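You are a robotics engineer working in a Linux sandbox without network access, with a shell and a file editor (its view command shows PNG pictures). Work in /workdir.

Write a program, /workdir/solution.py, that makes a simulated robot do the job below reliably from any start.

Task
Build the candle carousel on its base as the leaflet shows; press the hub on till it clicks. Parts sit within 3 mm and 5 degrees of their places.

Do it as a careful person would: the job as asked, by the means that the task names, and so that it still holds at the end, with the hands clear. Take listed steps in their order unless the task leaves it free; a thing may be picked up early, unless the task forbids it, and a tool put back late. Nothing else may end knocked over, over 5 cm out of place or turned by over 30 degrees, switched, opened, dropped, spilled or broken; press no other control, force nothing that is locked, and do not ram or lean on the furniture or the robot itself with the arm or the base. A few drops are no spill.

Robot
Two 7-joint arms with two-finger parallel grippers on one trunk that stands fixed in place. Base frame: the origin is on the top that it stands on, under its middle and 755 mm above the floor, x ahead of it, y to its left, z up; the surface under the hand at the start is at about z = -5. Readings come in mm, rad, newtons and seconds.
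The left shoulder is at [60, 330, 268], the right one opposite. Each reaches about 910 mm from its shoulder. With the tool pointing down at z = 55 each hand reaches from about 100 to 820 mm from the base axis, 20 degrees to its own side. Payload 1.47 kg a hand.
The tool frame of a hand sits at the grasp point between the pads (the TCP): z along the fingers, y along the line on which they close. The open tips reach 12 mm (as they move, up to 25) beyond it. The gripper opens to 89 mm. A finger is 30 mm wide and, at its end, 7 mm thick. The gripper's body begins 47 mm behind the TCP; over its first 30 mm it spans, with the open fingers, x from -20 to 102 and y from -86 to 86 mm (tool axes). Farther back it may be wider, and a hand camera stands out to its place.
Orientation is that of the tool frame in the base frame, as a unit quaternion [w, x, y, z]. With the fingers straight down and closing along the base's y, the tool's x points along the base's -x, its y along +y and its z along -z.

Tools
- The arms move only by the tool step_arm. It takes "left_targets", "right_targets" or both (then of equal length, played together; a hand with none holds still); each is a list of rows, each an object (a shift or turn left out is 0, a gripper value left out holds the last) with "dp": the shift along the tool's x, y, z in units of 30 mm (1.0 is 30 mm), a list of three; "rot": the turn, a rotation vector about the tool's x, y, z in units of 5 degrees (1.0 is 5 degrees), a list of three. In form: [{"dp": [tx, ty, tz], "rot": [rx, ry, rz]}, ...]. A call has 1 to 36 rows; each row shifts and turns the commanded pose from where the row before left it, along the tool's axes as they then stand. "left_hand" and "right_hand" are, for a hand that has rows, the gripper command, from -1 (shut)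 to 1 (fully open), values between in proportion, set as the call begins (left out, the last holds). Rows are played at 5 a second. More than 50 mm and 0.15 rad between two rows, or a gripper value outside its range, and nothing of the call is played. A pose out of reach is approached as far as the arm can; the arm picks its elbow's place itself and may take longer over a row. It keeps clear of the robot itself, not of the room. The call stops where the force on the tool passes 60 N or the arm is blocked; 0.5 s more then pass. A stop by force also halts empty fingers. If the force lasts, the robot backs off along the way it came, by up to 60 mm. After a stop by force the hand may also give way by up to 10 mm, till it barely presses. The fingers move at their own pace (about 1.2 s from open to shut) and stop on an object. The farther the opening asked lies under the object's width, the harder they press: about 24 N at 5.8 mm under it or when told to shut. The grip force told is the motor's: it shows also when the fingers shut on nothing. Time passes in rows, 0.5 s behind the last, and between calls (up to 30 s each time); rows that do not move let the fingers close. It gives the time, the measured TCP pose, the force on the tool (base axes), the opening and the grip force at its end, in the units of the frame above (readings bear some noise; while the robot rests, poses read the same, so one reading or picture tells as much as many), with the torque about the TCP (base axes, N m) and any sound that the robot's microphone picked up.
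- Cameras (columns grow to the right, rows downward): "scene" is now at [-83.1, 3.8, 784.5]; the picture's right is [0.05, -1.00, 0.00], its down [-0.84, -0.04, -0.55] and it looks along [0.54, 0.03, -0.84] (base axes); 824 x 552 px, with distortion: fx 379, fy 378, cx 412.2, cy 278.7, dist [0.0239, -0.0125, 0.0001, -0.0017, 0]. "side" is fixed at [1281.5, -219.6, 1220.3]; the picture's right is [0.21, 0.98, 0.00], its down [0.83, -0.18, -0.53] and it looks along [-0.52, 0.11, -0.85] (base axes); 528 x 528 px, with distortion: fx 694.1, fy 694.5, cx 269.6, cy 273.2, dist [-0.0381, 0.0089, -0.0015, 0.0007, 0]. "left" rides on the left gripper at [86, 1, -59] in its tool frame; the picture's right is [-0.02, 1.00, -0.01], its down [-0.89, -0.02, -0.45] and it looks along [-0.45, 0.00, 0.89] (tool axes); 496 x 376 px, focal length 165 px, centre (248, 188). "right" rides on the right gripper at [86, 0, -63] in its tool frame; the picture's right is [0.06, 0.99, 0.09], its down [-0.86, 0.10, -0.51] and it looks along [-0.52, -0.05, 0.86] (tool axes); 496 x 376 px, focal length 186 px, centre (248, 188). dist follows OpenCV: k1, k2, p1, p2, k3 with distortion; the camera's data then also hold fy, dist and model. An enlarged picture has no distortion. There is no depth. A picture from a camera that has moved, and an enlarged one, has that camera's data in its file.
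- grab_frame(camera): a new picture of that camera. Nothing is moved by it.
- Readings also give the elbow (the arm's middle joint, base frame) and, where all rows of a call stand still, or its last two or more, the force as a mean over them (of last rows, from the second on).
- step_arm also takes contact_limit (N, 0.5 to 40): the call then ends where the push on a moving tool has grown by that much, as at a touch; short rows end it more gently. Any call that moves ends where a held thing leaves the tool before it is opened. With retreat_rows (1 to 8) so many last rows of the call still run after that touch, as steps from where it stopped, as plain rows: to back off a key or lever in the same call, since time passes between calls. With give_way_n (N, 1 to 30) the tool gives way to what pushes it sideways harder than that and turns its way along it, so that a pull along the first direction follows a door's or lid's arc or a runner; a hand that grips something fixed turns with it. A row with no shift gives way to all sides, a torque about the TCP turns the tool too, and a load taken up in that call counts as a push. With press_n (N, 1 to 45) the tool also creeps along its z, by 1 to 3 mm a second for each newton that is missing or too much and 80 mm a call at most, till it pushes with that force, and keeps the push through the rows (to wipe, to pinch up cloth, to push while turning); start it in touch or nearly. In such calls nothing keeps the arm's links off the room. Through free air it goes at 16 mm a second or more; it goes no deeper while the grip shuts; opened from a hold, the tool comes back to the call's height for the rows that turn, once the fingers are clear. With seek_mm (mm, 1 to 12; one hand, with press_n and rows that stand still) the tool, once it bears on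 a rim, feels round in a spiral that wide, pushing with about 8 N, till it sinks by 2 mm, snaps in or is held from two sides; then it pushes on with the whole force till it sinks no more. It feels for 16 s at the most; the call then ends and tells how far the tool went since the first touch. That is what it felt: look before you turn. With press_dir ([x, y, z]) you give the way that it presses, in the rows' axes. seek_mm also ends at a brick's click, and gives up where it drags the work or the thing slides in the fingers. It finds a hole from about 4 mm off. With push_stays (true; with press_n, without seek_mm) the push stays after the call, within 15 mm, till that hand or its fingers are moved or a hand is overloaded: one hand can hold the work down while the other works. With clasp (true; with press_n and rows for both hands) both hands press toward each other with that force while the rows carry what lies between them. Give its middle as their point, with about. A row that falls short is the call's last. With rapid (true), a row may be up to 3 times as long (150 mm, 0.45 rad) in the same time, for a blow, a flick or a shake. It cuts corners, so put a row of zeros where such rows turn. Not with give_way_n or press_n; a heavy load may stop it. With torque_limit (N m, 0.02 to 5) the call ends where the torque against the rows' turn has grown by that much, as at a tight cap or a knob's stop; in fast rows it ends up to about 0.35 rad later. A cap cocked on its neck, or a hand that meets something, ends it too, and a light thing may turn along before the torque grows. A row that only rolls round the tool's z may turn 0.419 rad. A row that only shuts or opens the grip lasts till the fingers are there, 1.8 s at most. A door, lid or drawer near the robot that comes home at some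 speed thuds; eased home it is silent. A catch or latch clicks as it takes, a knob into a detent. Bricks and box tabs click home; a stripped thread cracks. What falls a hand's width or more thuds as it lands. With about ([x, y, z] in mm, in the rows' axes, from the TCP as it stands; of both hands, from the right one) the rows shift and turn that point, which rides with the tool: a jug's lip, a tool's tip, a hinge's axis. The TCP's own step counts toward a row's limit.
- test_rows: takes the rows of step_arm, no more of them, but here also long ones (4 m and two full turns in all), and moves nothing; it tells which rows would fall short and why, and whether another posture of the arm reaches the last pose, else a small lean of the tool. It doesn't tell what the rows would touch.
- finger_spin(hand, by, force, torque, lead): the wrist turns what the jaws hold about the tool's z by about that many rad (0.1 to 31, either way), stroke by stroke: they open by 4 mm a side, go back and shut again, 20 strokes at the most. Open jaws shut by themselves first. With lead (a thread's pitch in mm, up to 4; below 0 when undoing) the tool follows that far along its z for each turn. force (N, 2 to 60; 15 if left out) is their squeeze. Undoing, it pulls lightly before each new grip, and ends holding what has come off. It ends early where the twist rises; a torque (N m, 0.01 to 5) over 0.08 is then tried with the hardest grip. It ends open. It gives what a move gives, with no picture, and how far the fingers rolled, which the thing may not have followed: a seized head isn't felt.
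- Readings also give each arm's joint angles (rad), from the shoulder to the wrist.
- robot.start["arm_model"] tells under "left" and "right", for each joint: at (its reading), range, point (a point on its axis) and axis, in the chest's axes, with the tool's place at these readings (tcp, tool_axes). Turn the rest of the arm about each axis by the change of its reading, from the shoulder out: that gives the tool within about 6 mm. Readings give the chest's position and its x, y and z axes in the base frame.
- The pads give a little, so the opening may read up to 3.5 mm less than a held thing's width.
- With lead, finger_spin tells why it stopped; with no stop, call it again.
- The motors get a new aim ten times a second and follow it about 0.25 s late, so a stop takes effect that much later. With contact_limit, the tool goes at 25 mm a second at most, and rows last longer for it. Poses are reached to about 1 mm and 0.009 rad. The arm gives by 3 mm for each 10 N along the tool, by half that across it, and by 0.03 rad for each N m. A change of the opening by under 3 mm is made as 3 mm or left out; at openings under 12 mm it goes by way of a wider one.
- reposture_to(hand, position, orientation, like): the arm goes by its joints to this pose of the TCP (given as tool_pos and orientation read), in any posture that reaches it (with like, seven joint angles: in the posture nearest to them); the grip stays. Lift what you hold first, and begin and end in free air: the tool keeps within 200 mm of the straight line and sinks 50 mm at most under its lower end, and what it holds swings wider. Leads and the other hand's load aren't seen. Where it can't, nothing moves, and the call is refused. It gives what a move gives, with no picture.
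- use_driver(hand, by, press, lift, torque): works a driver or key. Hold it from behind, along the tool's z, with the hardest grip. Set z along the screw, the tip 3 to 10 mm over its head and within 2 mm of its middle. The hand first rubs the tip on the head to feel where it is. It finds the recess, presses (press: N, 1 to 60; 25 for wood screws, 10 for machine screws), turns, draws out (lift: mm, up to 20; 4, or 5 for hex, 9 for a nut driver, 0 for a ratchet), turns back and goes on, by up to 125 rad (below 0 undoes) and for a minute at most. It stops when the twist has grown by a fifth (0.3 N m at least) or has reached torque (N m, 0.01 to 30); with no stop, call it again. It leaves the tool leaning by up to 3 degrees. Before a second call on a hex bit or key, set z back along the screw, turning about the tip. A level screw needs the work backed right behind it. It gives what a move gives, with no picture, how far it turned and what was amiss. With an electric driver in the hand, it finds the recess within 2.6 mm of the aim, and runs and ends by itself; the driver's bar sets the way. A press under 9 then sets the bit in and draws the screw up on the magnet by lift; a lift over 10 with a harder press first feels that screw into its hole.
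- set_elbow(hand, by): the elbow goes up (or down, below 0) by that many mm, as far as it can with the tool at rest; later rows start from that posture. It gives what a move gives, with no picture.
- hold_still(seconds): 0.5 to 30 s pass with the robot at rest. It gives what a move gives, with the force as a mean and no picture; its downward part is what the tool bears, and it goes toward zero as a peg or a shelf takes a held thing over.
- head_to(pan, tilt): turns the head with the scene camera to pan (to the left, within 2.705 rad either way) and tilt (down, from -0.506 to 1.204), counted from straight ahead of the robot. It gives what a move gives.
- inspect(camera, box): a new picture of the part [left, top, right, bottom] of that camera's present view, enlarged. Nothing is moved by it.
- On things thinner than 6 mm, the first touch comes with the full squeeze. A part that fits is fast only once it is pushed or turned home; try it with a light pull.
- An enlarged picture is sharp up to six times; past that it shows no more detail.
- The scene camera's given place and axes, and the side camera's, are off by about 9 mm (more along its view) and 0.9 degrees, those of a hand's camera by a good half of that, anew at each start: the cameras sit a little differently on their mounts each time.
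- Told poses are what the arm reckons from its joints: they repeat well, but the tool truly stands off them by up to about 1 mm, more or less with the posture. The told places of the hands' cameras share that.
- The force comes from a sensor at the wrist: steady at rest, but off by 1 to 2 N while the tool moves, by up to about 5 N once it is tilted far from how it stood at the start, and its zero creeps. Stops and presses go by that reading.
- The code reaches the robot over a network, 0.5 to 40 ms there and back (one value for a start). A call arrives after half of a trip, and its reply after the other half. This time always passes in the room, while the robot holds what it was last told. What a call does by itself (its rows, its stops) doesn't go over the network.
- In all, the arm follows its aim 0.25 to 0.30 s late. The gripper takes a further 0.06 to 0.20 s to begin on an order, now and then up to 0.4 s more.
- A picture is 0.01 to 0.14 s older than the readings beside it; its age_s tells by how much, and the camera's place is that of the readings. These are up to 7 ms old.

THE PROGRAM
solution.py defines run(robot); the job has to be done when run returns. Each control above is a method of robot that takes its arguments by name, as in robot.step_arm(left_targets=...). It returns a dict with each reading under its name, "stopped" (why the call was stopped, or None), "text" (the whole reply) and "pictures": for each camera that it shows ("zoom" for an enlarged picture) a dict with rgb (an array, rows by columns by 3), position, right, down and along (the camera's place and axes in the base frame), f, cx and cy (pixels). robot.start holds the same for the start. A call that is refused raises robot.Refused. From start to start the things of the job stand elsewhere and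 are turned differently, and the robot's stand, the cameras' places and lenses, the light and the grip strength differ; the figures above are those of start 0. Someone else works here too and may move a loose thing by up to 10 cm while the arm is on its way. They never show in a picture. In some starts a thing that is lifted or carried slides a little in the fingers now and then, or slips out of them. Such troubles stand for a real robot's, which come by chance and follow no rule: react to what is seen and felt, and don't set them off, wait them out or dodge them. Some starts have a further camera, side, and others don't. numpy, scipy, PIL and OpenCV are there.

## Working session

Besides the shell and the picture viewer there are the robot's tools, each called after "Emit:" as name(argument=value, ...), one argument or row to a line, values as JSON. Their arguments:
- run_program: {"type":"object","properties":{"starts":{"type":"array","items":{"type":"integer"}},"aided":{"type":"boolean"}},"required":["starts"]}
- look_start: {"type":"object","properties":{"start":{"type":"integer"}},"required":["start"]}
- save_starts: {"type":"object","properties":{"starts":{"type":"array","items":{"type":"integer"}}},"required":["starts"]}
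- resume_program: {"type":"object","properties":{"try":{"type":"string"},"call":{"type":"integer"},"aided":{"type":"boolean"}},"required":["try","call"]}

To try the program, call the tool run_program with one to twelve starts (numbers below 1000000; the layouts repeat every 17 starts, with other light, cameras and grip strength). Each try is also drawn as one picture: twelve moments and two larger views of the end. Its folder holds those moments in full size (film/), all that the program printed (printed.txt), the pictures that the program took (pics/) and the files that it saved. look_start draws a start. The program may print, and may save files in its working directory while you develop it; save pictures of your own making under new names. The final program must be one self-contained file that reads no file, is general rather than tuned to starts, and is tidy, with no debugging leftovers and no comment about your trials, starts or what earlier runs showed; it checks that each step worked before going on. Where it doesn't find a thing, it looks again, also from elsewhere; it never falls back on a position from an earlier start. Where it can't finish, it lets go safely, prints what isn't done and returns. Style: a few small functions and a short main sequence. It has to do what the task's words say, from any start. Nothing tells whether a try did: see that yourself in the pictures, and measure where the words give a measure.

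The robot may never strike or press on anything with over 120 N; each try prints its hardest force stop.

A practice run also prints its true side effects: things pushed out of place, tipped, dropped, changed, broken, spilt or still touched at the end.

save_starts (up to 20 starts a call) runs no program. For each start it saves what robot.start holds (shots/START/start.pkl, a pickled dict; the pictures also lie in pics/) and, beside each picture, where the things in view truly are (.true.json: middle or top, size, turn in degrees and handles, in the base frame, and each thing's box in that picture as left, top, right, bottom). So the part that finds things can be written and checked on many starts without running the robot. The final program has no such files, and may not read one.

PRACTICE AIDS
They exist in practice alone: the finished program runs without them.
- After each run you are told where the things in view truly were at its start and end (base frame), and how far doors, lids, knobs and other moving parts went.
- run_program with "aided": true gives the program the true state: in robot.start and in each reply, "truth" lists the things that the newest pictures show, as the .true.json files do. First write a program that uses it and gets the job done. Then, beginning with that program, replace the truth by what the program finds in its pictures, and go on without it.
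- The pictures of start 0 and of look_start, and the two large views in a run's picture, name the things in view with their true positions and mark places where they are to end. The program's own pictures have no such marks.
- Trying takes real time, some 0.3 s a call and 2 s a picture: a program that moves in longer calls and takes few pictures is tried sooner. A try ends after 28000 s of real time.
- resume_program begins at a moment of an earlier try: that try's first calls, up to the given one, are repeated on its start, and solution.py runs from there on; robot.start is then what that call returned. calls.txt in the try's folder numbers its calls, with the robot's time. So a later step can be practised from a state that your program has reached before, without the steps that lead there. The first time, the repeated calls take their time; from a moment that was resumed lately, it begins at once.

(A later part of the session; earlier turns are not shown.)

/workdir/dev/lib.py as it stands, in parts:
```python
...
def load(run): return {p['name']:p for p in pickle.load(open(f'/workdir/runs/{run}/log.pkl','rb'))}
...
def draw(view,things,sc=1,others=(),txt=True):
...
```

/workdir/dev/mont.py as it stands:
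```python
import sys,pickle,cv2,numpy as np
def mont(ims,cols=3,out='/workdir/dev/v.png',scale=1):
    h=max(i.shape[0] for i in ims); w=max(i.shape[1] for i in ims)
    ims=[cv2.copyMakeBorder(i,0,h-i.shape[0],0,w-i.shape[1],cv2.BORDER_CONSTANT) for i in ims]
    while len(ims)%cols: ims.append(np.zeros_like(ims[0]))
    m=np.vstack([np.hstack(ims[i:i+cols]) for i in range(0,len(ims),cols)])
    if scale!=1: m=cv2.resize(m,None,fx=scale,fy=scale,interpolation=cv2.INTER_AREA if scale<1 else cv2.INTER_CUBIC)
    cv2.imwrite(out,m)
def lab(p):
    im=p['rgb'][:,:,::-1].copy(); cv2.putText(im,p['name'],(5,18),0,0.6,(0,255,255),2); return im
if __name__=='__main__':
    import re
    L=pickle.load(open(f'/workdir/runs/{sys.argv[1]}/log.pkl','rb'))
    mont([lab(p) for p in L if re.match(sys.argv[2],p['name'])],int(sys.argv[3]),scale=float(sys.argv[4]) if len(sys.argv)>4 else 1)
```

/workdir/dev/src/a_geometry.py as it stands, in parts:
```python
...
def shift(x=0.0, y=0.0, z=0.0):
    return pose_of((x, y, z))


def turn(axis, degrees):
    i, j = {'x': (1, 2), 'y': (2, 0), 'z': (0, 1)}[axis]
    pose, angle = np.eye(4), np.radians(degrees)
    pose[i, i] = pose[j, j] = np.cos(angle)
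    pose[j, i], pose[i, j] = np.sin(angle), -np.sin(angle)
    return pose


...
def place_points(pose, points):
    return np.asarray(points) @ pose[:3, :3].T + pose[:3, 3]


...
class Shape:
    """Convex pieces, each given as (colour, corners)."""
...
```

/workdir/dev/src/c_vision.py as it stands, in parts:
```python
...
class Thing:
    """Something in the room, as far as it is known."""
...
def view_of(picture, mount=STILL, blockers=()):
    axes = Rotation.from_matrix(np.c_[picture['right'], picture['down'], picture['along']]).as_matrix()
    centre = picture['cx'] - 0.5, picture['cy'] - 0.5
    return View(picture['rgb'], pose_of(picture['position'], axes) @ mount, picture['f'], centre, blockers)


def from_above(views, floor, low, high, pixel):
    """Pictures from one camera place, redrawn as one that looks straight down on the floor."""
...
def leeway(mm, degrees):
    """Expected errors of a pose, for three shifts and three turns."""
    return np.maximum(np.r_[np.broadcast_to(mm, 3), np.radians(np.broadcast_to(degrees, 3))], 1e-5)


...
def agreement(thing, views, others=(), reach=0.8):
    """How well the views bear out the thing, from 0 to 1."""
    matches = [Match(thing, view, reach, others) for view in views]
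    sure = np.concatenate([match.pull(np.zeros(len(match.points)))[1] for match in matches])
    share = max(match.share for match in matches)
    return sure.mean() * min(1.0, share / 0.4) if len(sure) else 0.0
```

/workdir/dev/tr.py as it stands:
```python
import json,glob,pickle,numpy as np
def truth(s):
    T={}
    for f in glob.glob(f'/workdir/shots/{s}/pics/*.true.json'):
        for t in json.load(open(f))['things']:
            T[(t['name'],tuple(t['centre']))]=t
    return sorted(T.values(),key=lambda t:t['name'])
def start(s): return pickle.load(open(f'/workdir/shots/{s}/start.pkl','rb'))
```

View /workdir/dev/v.png

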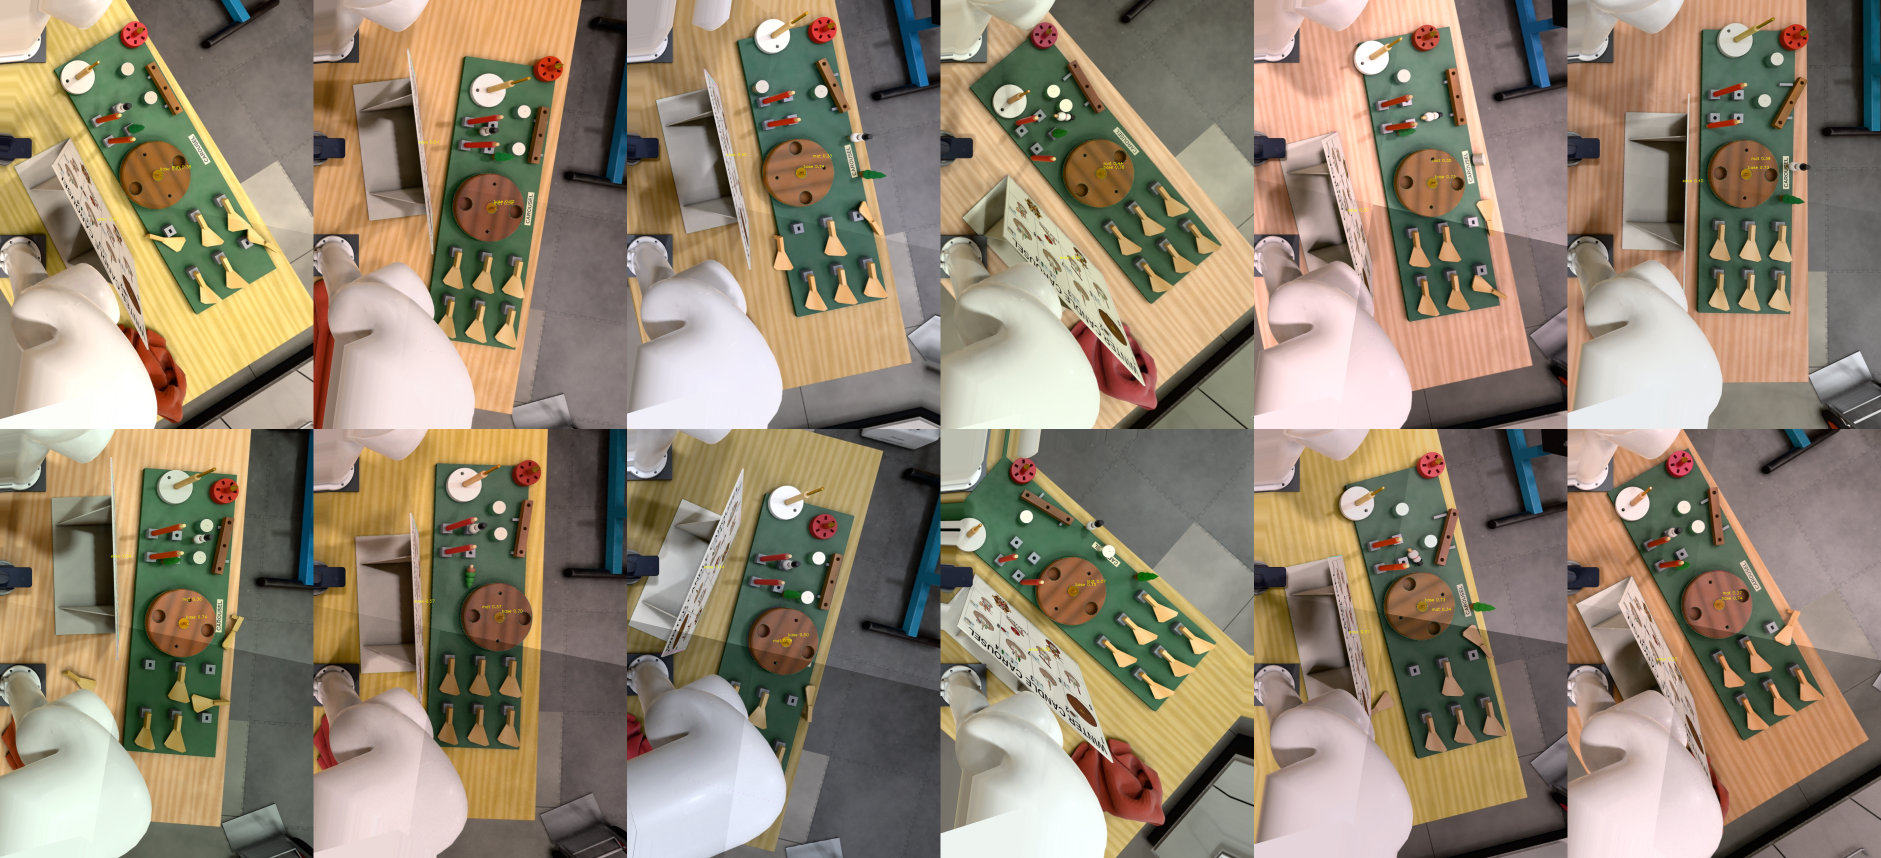

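```bash
cd /workdir/dev; cat > t5.py <<'E'
from lib import *
C=pickle.load(open('head_cal.pkl','rb')); B=pickle.load(open('big.pkl','rb')); D=[]
for s in (0,1,2,3,5,6,7,9,10,11):
    L=load(f'014_start{s}'); mount,TT=C[s]; V=[view_of(p,mount) for n,p in L.items() if n.startswith('tile')]
    z=[p for k,p in TT if k=='base'][0][2,3]
    D.append((from_above(V,z,np.array([0,-850.]),np.array([950,450.]),1.0),B[s][2][1]))
def shape(p):
    W,Lb,ang,xb,ry,rx,rz,fw=p
    top=96-np.tan(np.radians(ang))*rz-3
    rib=lambda y:np.array([(x,y+sd,z) for x,z in((88,3),(rx,3),(top,rz)) for sd in(-1.5,1.5)])
    return Shape(('card',place_points(shift(96)@turn('y',-ang),box(-4,0,-W,W,2,Lb))),('card',box(xb,96,-fw,fw,0,3)),*[('card',rib(y)) for y in(-ry,ry)])
def ev(p,reach):
    S=shape(p); sc=[];T=[]
    for v,pose in D:
        t=Thing('easel',pose.copy(),S); fit([t],[v],leeway((10,10,.1),(0,0,3)),8); sc.append(agreement(t,[v],reach=reach)); T.append(t)
    return np.mean(sc),T
p=np.array([210,305,30,-96,150,-60,190,210.]); st=np.array([3,6,2,5,12,15,25,3.])
for it,reach in enumerate((5,5,3,2)):
    best,T=ev(p,reach)
    for i in range(8):
        for d in(1,-1):
            while True:
                q=p.copy(); q[i]+=d*st[i]; e,T2=ev(q,reach)
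                if e>best+1e-3: best,p,T=e,q,T2
                else: break
    D=[(v,t.pose) for (v,_),t in zip(D,T)]; print(p,best); st*=.6
mont([draw(v,[t])[150:1150,:520] for (v,_),t in list(zip(D,T))[:4]],4,scale=.9)
E
time python3 t5.py
```

```text
[213. 299.  30. -96. 138. -60. 190. 210.] 0.7509548978007411
[213. 299.  30. -96. 138. -69. 190. 210.] 0.7522073618728514
[213.  299.   30.  -97.8 138.  -69.  190.  210. ] 0.7271755217810676
[213.65 299.    30.   -97.8  138.   -69.   190.   210.  ] 0.6803633470353174
real	0m18.299s
user	0m17.411s
sys	0m0.809s
```

View /workdir/dev/v.png

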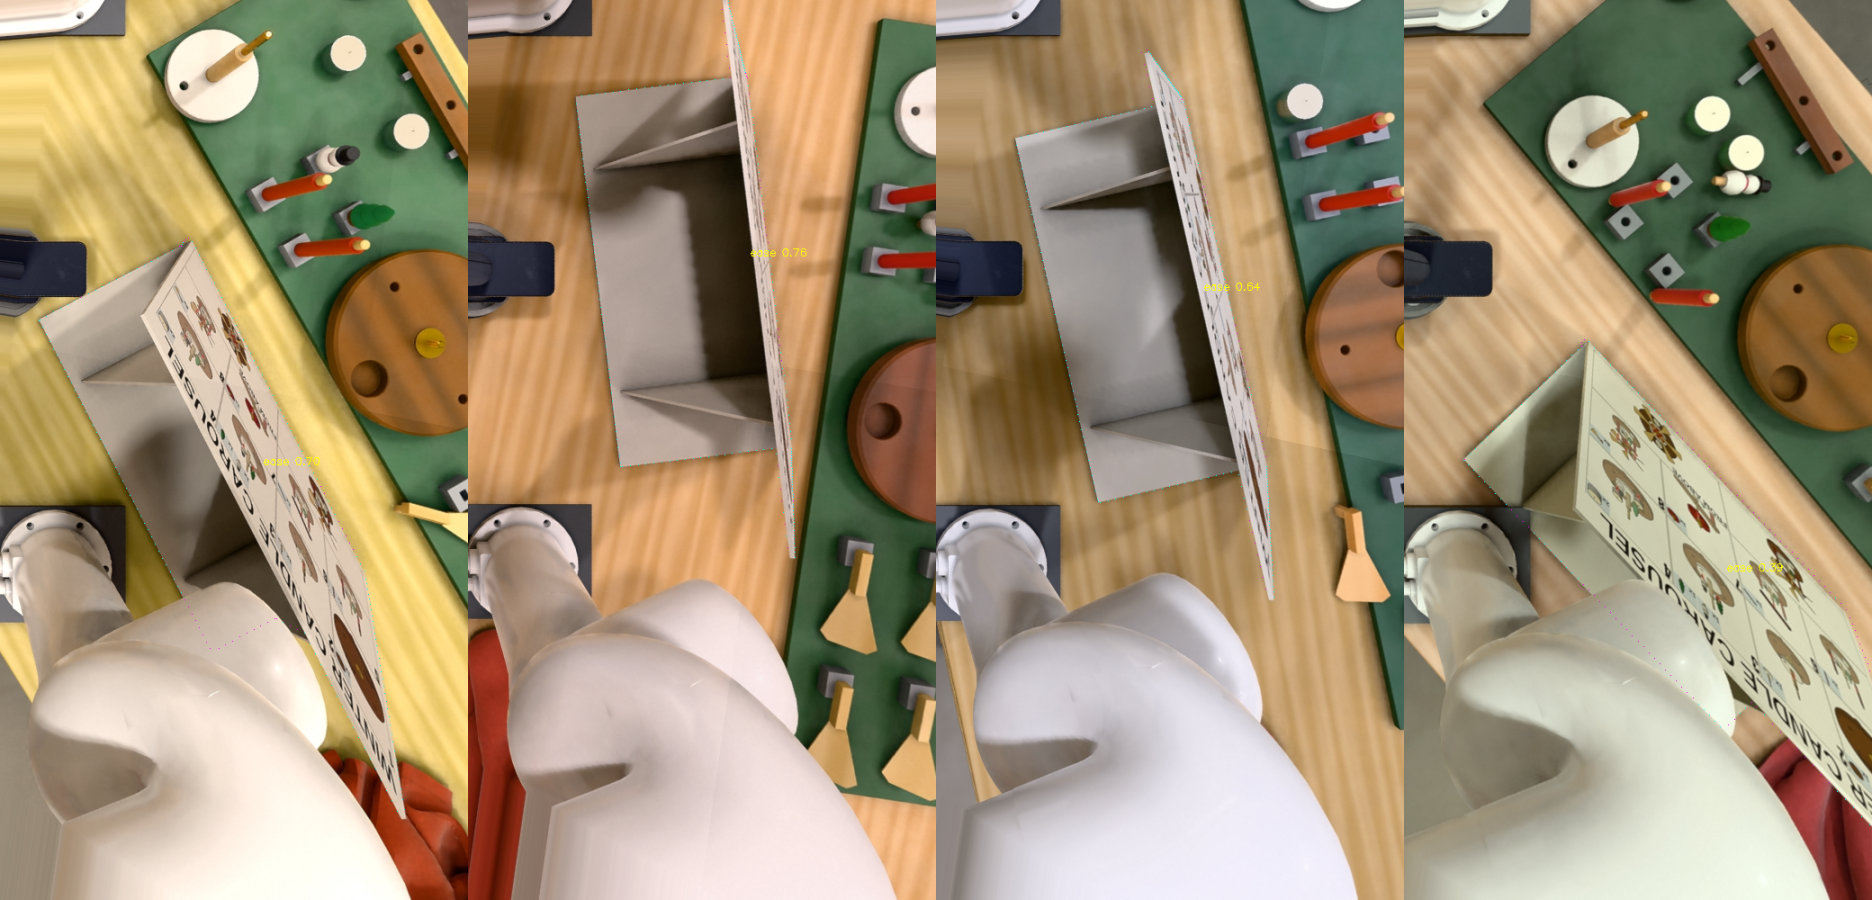

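```bash
cd /workdir; ls; ls dev dev/src; wc -l dev/src/*
```

```text
dev
pics
runs
shots
solution.py
start0
dev:
all_truth.txt
big.pkl
e1.py
e2.py
e3.py
e4.py
e5.py
e6.py
e7.py
e8.py
e9.py
head_cal.pkl
kleft0.npy
kleft0b.npy
kright0.npy
kright0b.npy
lib.py
m0.png
m1.png
m1.py
m10.py
m11.py
m2.py
m3.py
m4.py
m5.py
m6.py
m7.py
m8.py
m9.py
meas.py
model.py
mont.py
src
t1.py
t2.py
t3.py
t4.py
t5.py
tr.py
v-30.png
v.png
v2.png
v30.png
xlib.py

dev/src:
a_geometry.py
b_parts.py
c_vision.py
d_search.py
  166 dev/src/a_geometry.py
   58 dev/src/b_parts.py
  204 dev/src/c_vision.py
  105 dev/src/d_search.py
  533 total
```

```bash
cd /workdir/dev; cat src/a_geometry.py src/b_parts.py
```

```text
"""Builds the candle carousel on its base, in the order of the leaflet.

Each part is a set of convex pieces. The same pieces are matched to the edges in the pictures and
serve to keep the hands clear. Lengths are in mm and poses are 4 x 4 matrices in the base frame.
"""
import functools
import itertools

import cv2
import numpy as np
from numpy.linalg import inv, norm
from scipy.spatial import ConvexHull
from scipy.spatial.transform import Rotation


class Setback(Exception):
    """A step did not work; it may be tried again."""


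# ---------------------------------------------------------------- poses

STILL = np.eye(4)


def pose_of(position, rotation=STILL[:3, :3]):
    pose = np.eye(4)
    pose[:3, :3], pose[:3, 3] = rotation, position
    return pose


def shift(x=0.0, y=0.0, z=0.0):
    return pose_of((x, y, z))


def turn(axis, degrees):
    i, j = {'x': (1, 2), 'y': (2, 0), 'z': (0, 1)}[axis]
    pose, angle = np.eye(4), np.radians(degrees)
    pose[i, i] = pose[j, j] = np.cos(angle)
    pose[j, i], pose[i, j] = np.sin(angle), -np.sin(angle)
    return pose


def twist(step):
    """The pose for a shift and a rotation vector."""
    return pose_of(step[:3], Rotation.from_rotvec(step[3:]).as_matrix())


def rotation_vector(pose):
    return Rotation.from_matrix(pose[:3, :3]).as_rotvec()


def place_points(pose, points):
    return np.asarray(points) @ pose[:3, :3].T + pose[:3, 3]


def unit(vectors):
    return vectors / (norm(vectors, axis=-1, keepdims=True) + 1e-12)


def degrees_between(a, b):
    return np.degrees(np.arccos(np.clip(unit(a) @ unit(b), -1, 1)))


def heading(vector):
    return np.degrees(np.arctan2(vector[1], vector[0]))


def wrap(angle, period=360):
    return (angle + period / 2) % period - period / 2


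def distance(a, b):
    return norm(a[:3, 3] - b[:3, 3])


def tilt_of(pose):
    return degrees_between(pose[:3, 2], STILL[:3, 2])


# ---------------------------------------------------------------- shapes

def box(x0, x1, y0, y1, z0, z1):
    return np.array(list(itertools.product((x0, x1), (y0, y1), (z0, z1))), float)


def lathe(*profile, x=0.0, y=0.0):
    """Corners of a solid of revolution through the given (radius, height) pairs."""
    count = 4 * int(3 + 1.6 * np.sqrt(max(radius for radius, _ in profile)))
    angles = np.arange(count) * 2 * np.pi / count
    return np.vstack([np.c_[x + radius * np.cos(angles), y + radius * np.sin(angles), np.full(count, z)]
                      for radius, z in profile])


def spot(radius, z, x=0.0, y=0.0):
    """A round mark on a level face, such as the mouth of a hole."""
    return lathe((radius, z - 0.02), (radius, z + 0.02), x=x, y=y)


def hull_of(corners):
    """Face planes and true edges (two ends, two faces) of the convex hull."""
    hull = ConvexHull(corners)
    planes, face = np.unique(hull.equations.round(6) + 0.0, axis=0, return_inverse=True)
    edges = [(*np.delete(triangle, k), face[i], face[j]) for i, triangle in enumerate(hull.simplices)
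             for k, j in enumerate(hull.neighbors[i]) if face[i] < face[j]]
    edges = np.array(edges)
    return planes, corners[edges[:, :2]], edges[:, 2:]


def along_edges(ends, step):
    """Evenly spread points on the edges, with the edge of each."""
    lengths = norm(ends[:, 1] - ends[:, 0], axis=1)
    passed = np.cumsum(lengths)
    marks = np.arange(step / 2, passed[-1], step)
    edge = np.searchsorted(passed, marks)
    share = ((passed[edge] - marks) / lengths[edge])[:, None]
    return ends[edge, 0] * share + ends[edge, 1] * (1 - share), edge


class Shape:
    """Convex pieces, each given as (colour, corners)."""

    def __init__(self, *pieces):
        planes, ends, faces = zip(*(hull_of(corners) for _, corners in pieces))
        self.first = np.cumsum([0] + [len(p) for p in planes[:-1]])
        self.planes, self.ends = np.vstack(planes), np.vstack(ends)
        self.faces = np.vstack([f + first for f, first in zip(faces, self.first)])
        self.piece = np.repeat(np.arange(len(pieces)), [len(e) for e in ends])
        self.colours = np.array([colour for colour, _ in pieces])
        self.corners = np.vstack([corners for _, corners in pieces])
        self.middle = (self.corners.min(0) + self.corners.max(0)) / 2
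        self.radius = norm(self.corners - self.middle, axis=1).max()

    def skin(self):
        points = np.vstack([self.corners, along_edges(self.ends, 2.0)[0]])
        return points[np.unique((points / 2.5).round(), axis=0, return_index=True)[1]]

    def heights(self, points):
        return points @ self.planes[:, :3].T + self.planes[:, 3]

    def gaps(self, points):
        """How far each point is at least from the shape; below zero inside it."""
        return np.maximum.reduceat(self.heights(points), self.first, axis=1).min(1)

    def crossed(self, eye, points, beyond=1.0):
        """For each point and piece: does the line of sight pass through the piece?"""
        at_eye = self.heights(eye) + 0.3
        slope = self.heights(points) + 0.3 - at_eye + 1e-9
        meet = -at_eye / slope
        enter = np.maximum.reduceat(np.where(slope < 0, meet, 0), self.first, axis=1)
        leave = np.minimum.reduceat(np.where(slope > 0, meet, beyond), self.first, axis=1)
        return enter < np.minimum(leave, beyond)

    def outline(self, eye, step):
        """Points of the visible outline, with their outward directions and colours."""
        facing = self.heights(eye) > 0
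        rim = np.flatnonzero(facing[self.faces[:, 0]] != facing[self.faces[:, 1]])
        points, edge = along_edges(self.ends[rim], step)
        edge = rim[edge]
        outward = unit(np.cross(self.ends[edge, 1] - self.ends[edge, 0], points - eye))
        bisector = self.planes[self.faces[edge], :3].sum(1)
        outward *= np.sign((outward * bisector).sum(1))[:, None]
        colours = self.colours[self.piece[edge]]
        blends = self.crossed(eye, points + outward, 9.0) & (colours[:, None] == self.colours)
        seen = ~self.crossed(eye, points).any(1) & ~blends.any(1)
        return points[seen], outward[seen], colours[seen]


def vane_blade():
    half = [(38, 8), (92, 26), (100, 18)]
    flat = [(x, side * y, z) for x, y in half for side in (-1, 1) for z in (-1.25, 1.25)]
    return place_points(shift(z=6) @ turn('x', 30), flat)


def easel_rib(y):
    return np.array([(x, y + side, z) for x, z in ((80, 3), (-60, 3), (-25, 190)) for side in (-1.5, 1.5)])


MAT_THICKNESS = 12
SHAPES = {
    'base': Shape(('brown', lathe((98, 8), (100, 10), (100, 28), (98, 30))),
                  ('brass', lathe((16, 30), (16, 32.5))),
                  ('brass', lathe((4, 32.5), (4, 47), (3, 48))),
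                  *[('hole', spot(4.8, 30, x=x)) for x in (-70, 70)],
                  *[('hole', spot(19.8, 30, y=y)) for y in (-74.2, 74.2)]),
    'turntable': Shape(('white', lathe((49.3, 0), (50, 0.7), (50, 11.3), (49.3, 12))),
                       ('wood', lathe((9, 12), (9, 89))),
                       ('brass', lathe((4, 89), (4, 135), (3, 136))),
                       ('hole', spot(4.8, 12, x=34))),
    'snowman': Shape(('wood', lathe((3.8, 0), (4.5, 0.7), (4.5, 11))),
                     ('white', lathe((8, 11), (11.7, 14.5), (13.5, 20), (13.5, 23), (12, 28), (8.3, 32))),
                     ('white', lathe((8, 32), (10, 38), (10.4, 42), (9.5, 46), (7.5, 49))),
                     ('black', lathe((10.3, 49), (10.3, 51.5))),
                     ('black', lathe((7, 51.5), (7, 63)))),
    'fir': Shape(('wood', lathe((3.8, 0), (4.5, 0.7), (4.5, 11))),
                 ('brown', lathe((10.5, 11), (10.5, 23))),
                 ('green', lathe((14, 23), (7, 39))),
                 ('green', lathe((12, 39), (5.7, 54))),
                 ('green', lathe((9, 54), (0.4, 73)))),
    'tealight': Shape(('metal', lathe((18.3, 0), (19, 0.7), (19, 21.5))), ('white', spot(18.7, 21.5))),
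    'post': Shape(('wood', lathe((3.8, 0), (4.5, 0.7), (4.5, 12))),
                  ('red', lathe((7.3, 12), (8, 12.7), (8, 111.3), (7.3, 112))),
                  ('wood', lathe((4.5, 112), (4.5, 123.3), (3.8, 124)))),
    'beam': Shape(('brown', box(-85, 85, -12, 12, 0, 12)),
                  *[('hole', spot(5.15 if x else 4.5, z, x=x)) for x in (-70, 0, 70) for z in (0, 12)]),
    'hub': Shape(('red', lathe((36.3, 0), (37, 0.7), (37, 15.3), (36.3, 16))),
                 ('brass', lathe((8.5, 16), (8.5, 36), (0.6, 50))),
                 *[('hole', place_points(turn('z', angle), box(19.3, 30.7, -3.7, 3.7, z - 0.02, z + 0.02)))
                   for angle in range(0, 360, 60) for z in (0, 16)]),
    'vane': Shape(('wood', box(-7, 40, -5.9, 5.9, 0, 11.8)), ('wood', vane_blade()),
                  ('wood', box(-5.4, 5.4, -3.4, 3.4, -14, 0))),
    'holder': Shape(('grey', box(-13, 13, -13, 13, 0, 16)), ('hole', spot(5, 16))),
    'mat': Shape(('mat', box(-450, 450, -140, 140, -MAT_THICKNESS, 0))),
    'easel': Shape(('card', place_points(shift(96) @ turn('y', -30), box(-4, 0, -210, 210, 2, 305))),
                   ('card', box(-96, 96, -210, 210, 0, 3)), *[('card', easel_rib(y)) for y in (-150, 150)]),
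}

# The ways each kind can lie, as (pitch, roll), and the turn after which it looks the same when upright.
RESTS = {'turntable': [(0, 0), (110, 0)], 'snowman': [(0, 0), (96, 0)], 'fir': [(0, 0), (97, 0)],
         'tealight': [(0, 0), (35, 0), (90, 0), (180, 0)], 'post': [(0, 0), (90, 0)], 'beam': [(0, 0), (0, 90)],
         'hub': [(0, 0), (90, 0), (137, 0)],
         'vane': [(3, 0), (0, -20), (11, -30), (0, -58), (-8, -79), (0, 163), (0, 134), (-10, 90)]}
PERIODS = {'base': 180, 'mat': 180, 'beam': 180, 'hub': 60, 'holder': 90, 'snowman': 0, 'fir': 0,
           'tealight': 0, 'post': 0}
```

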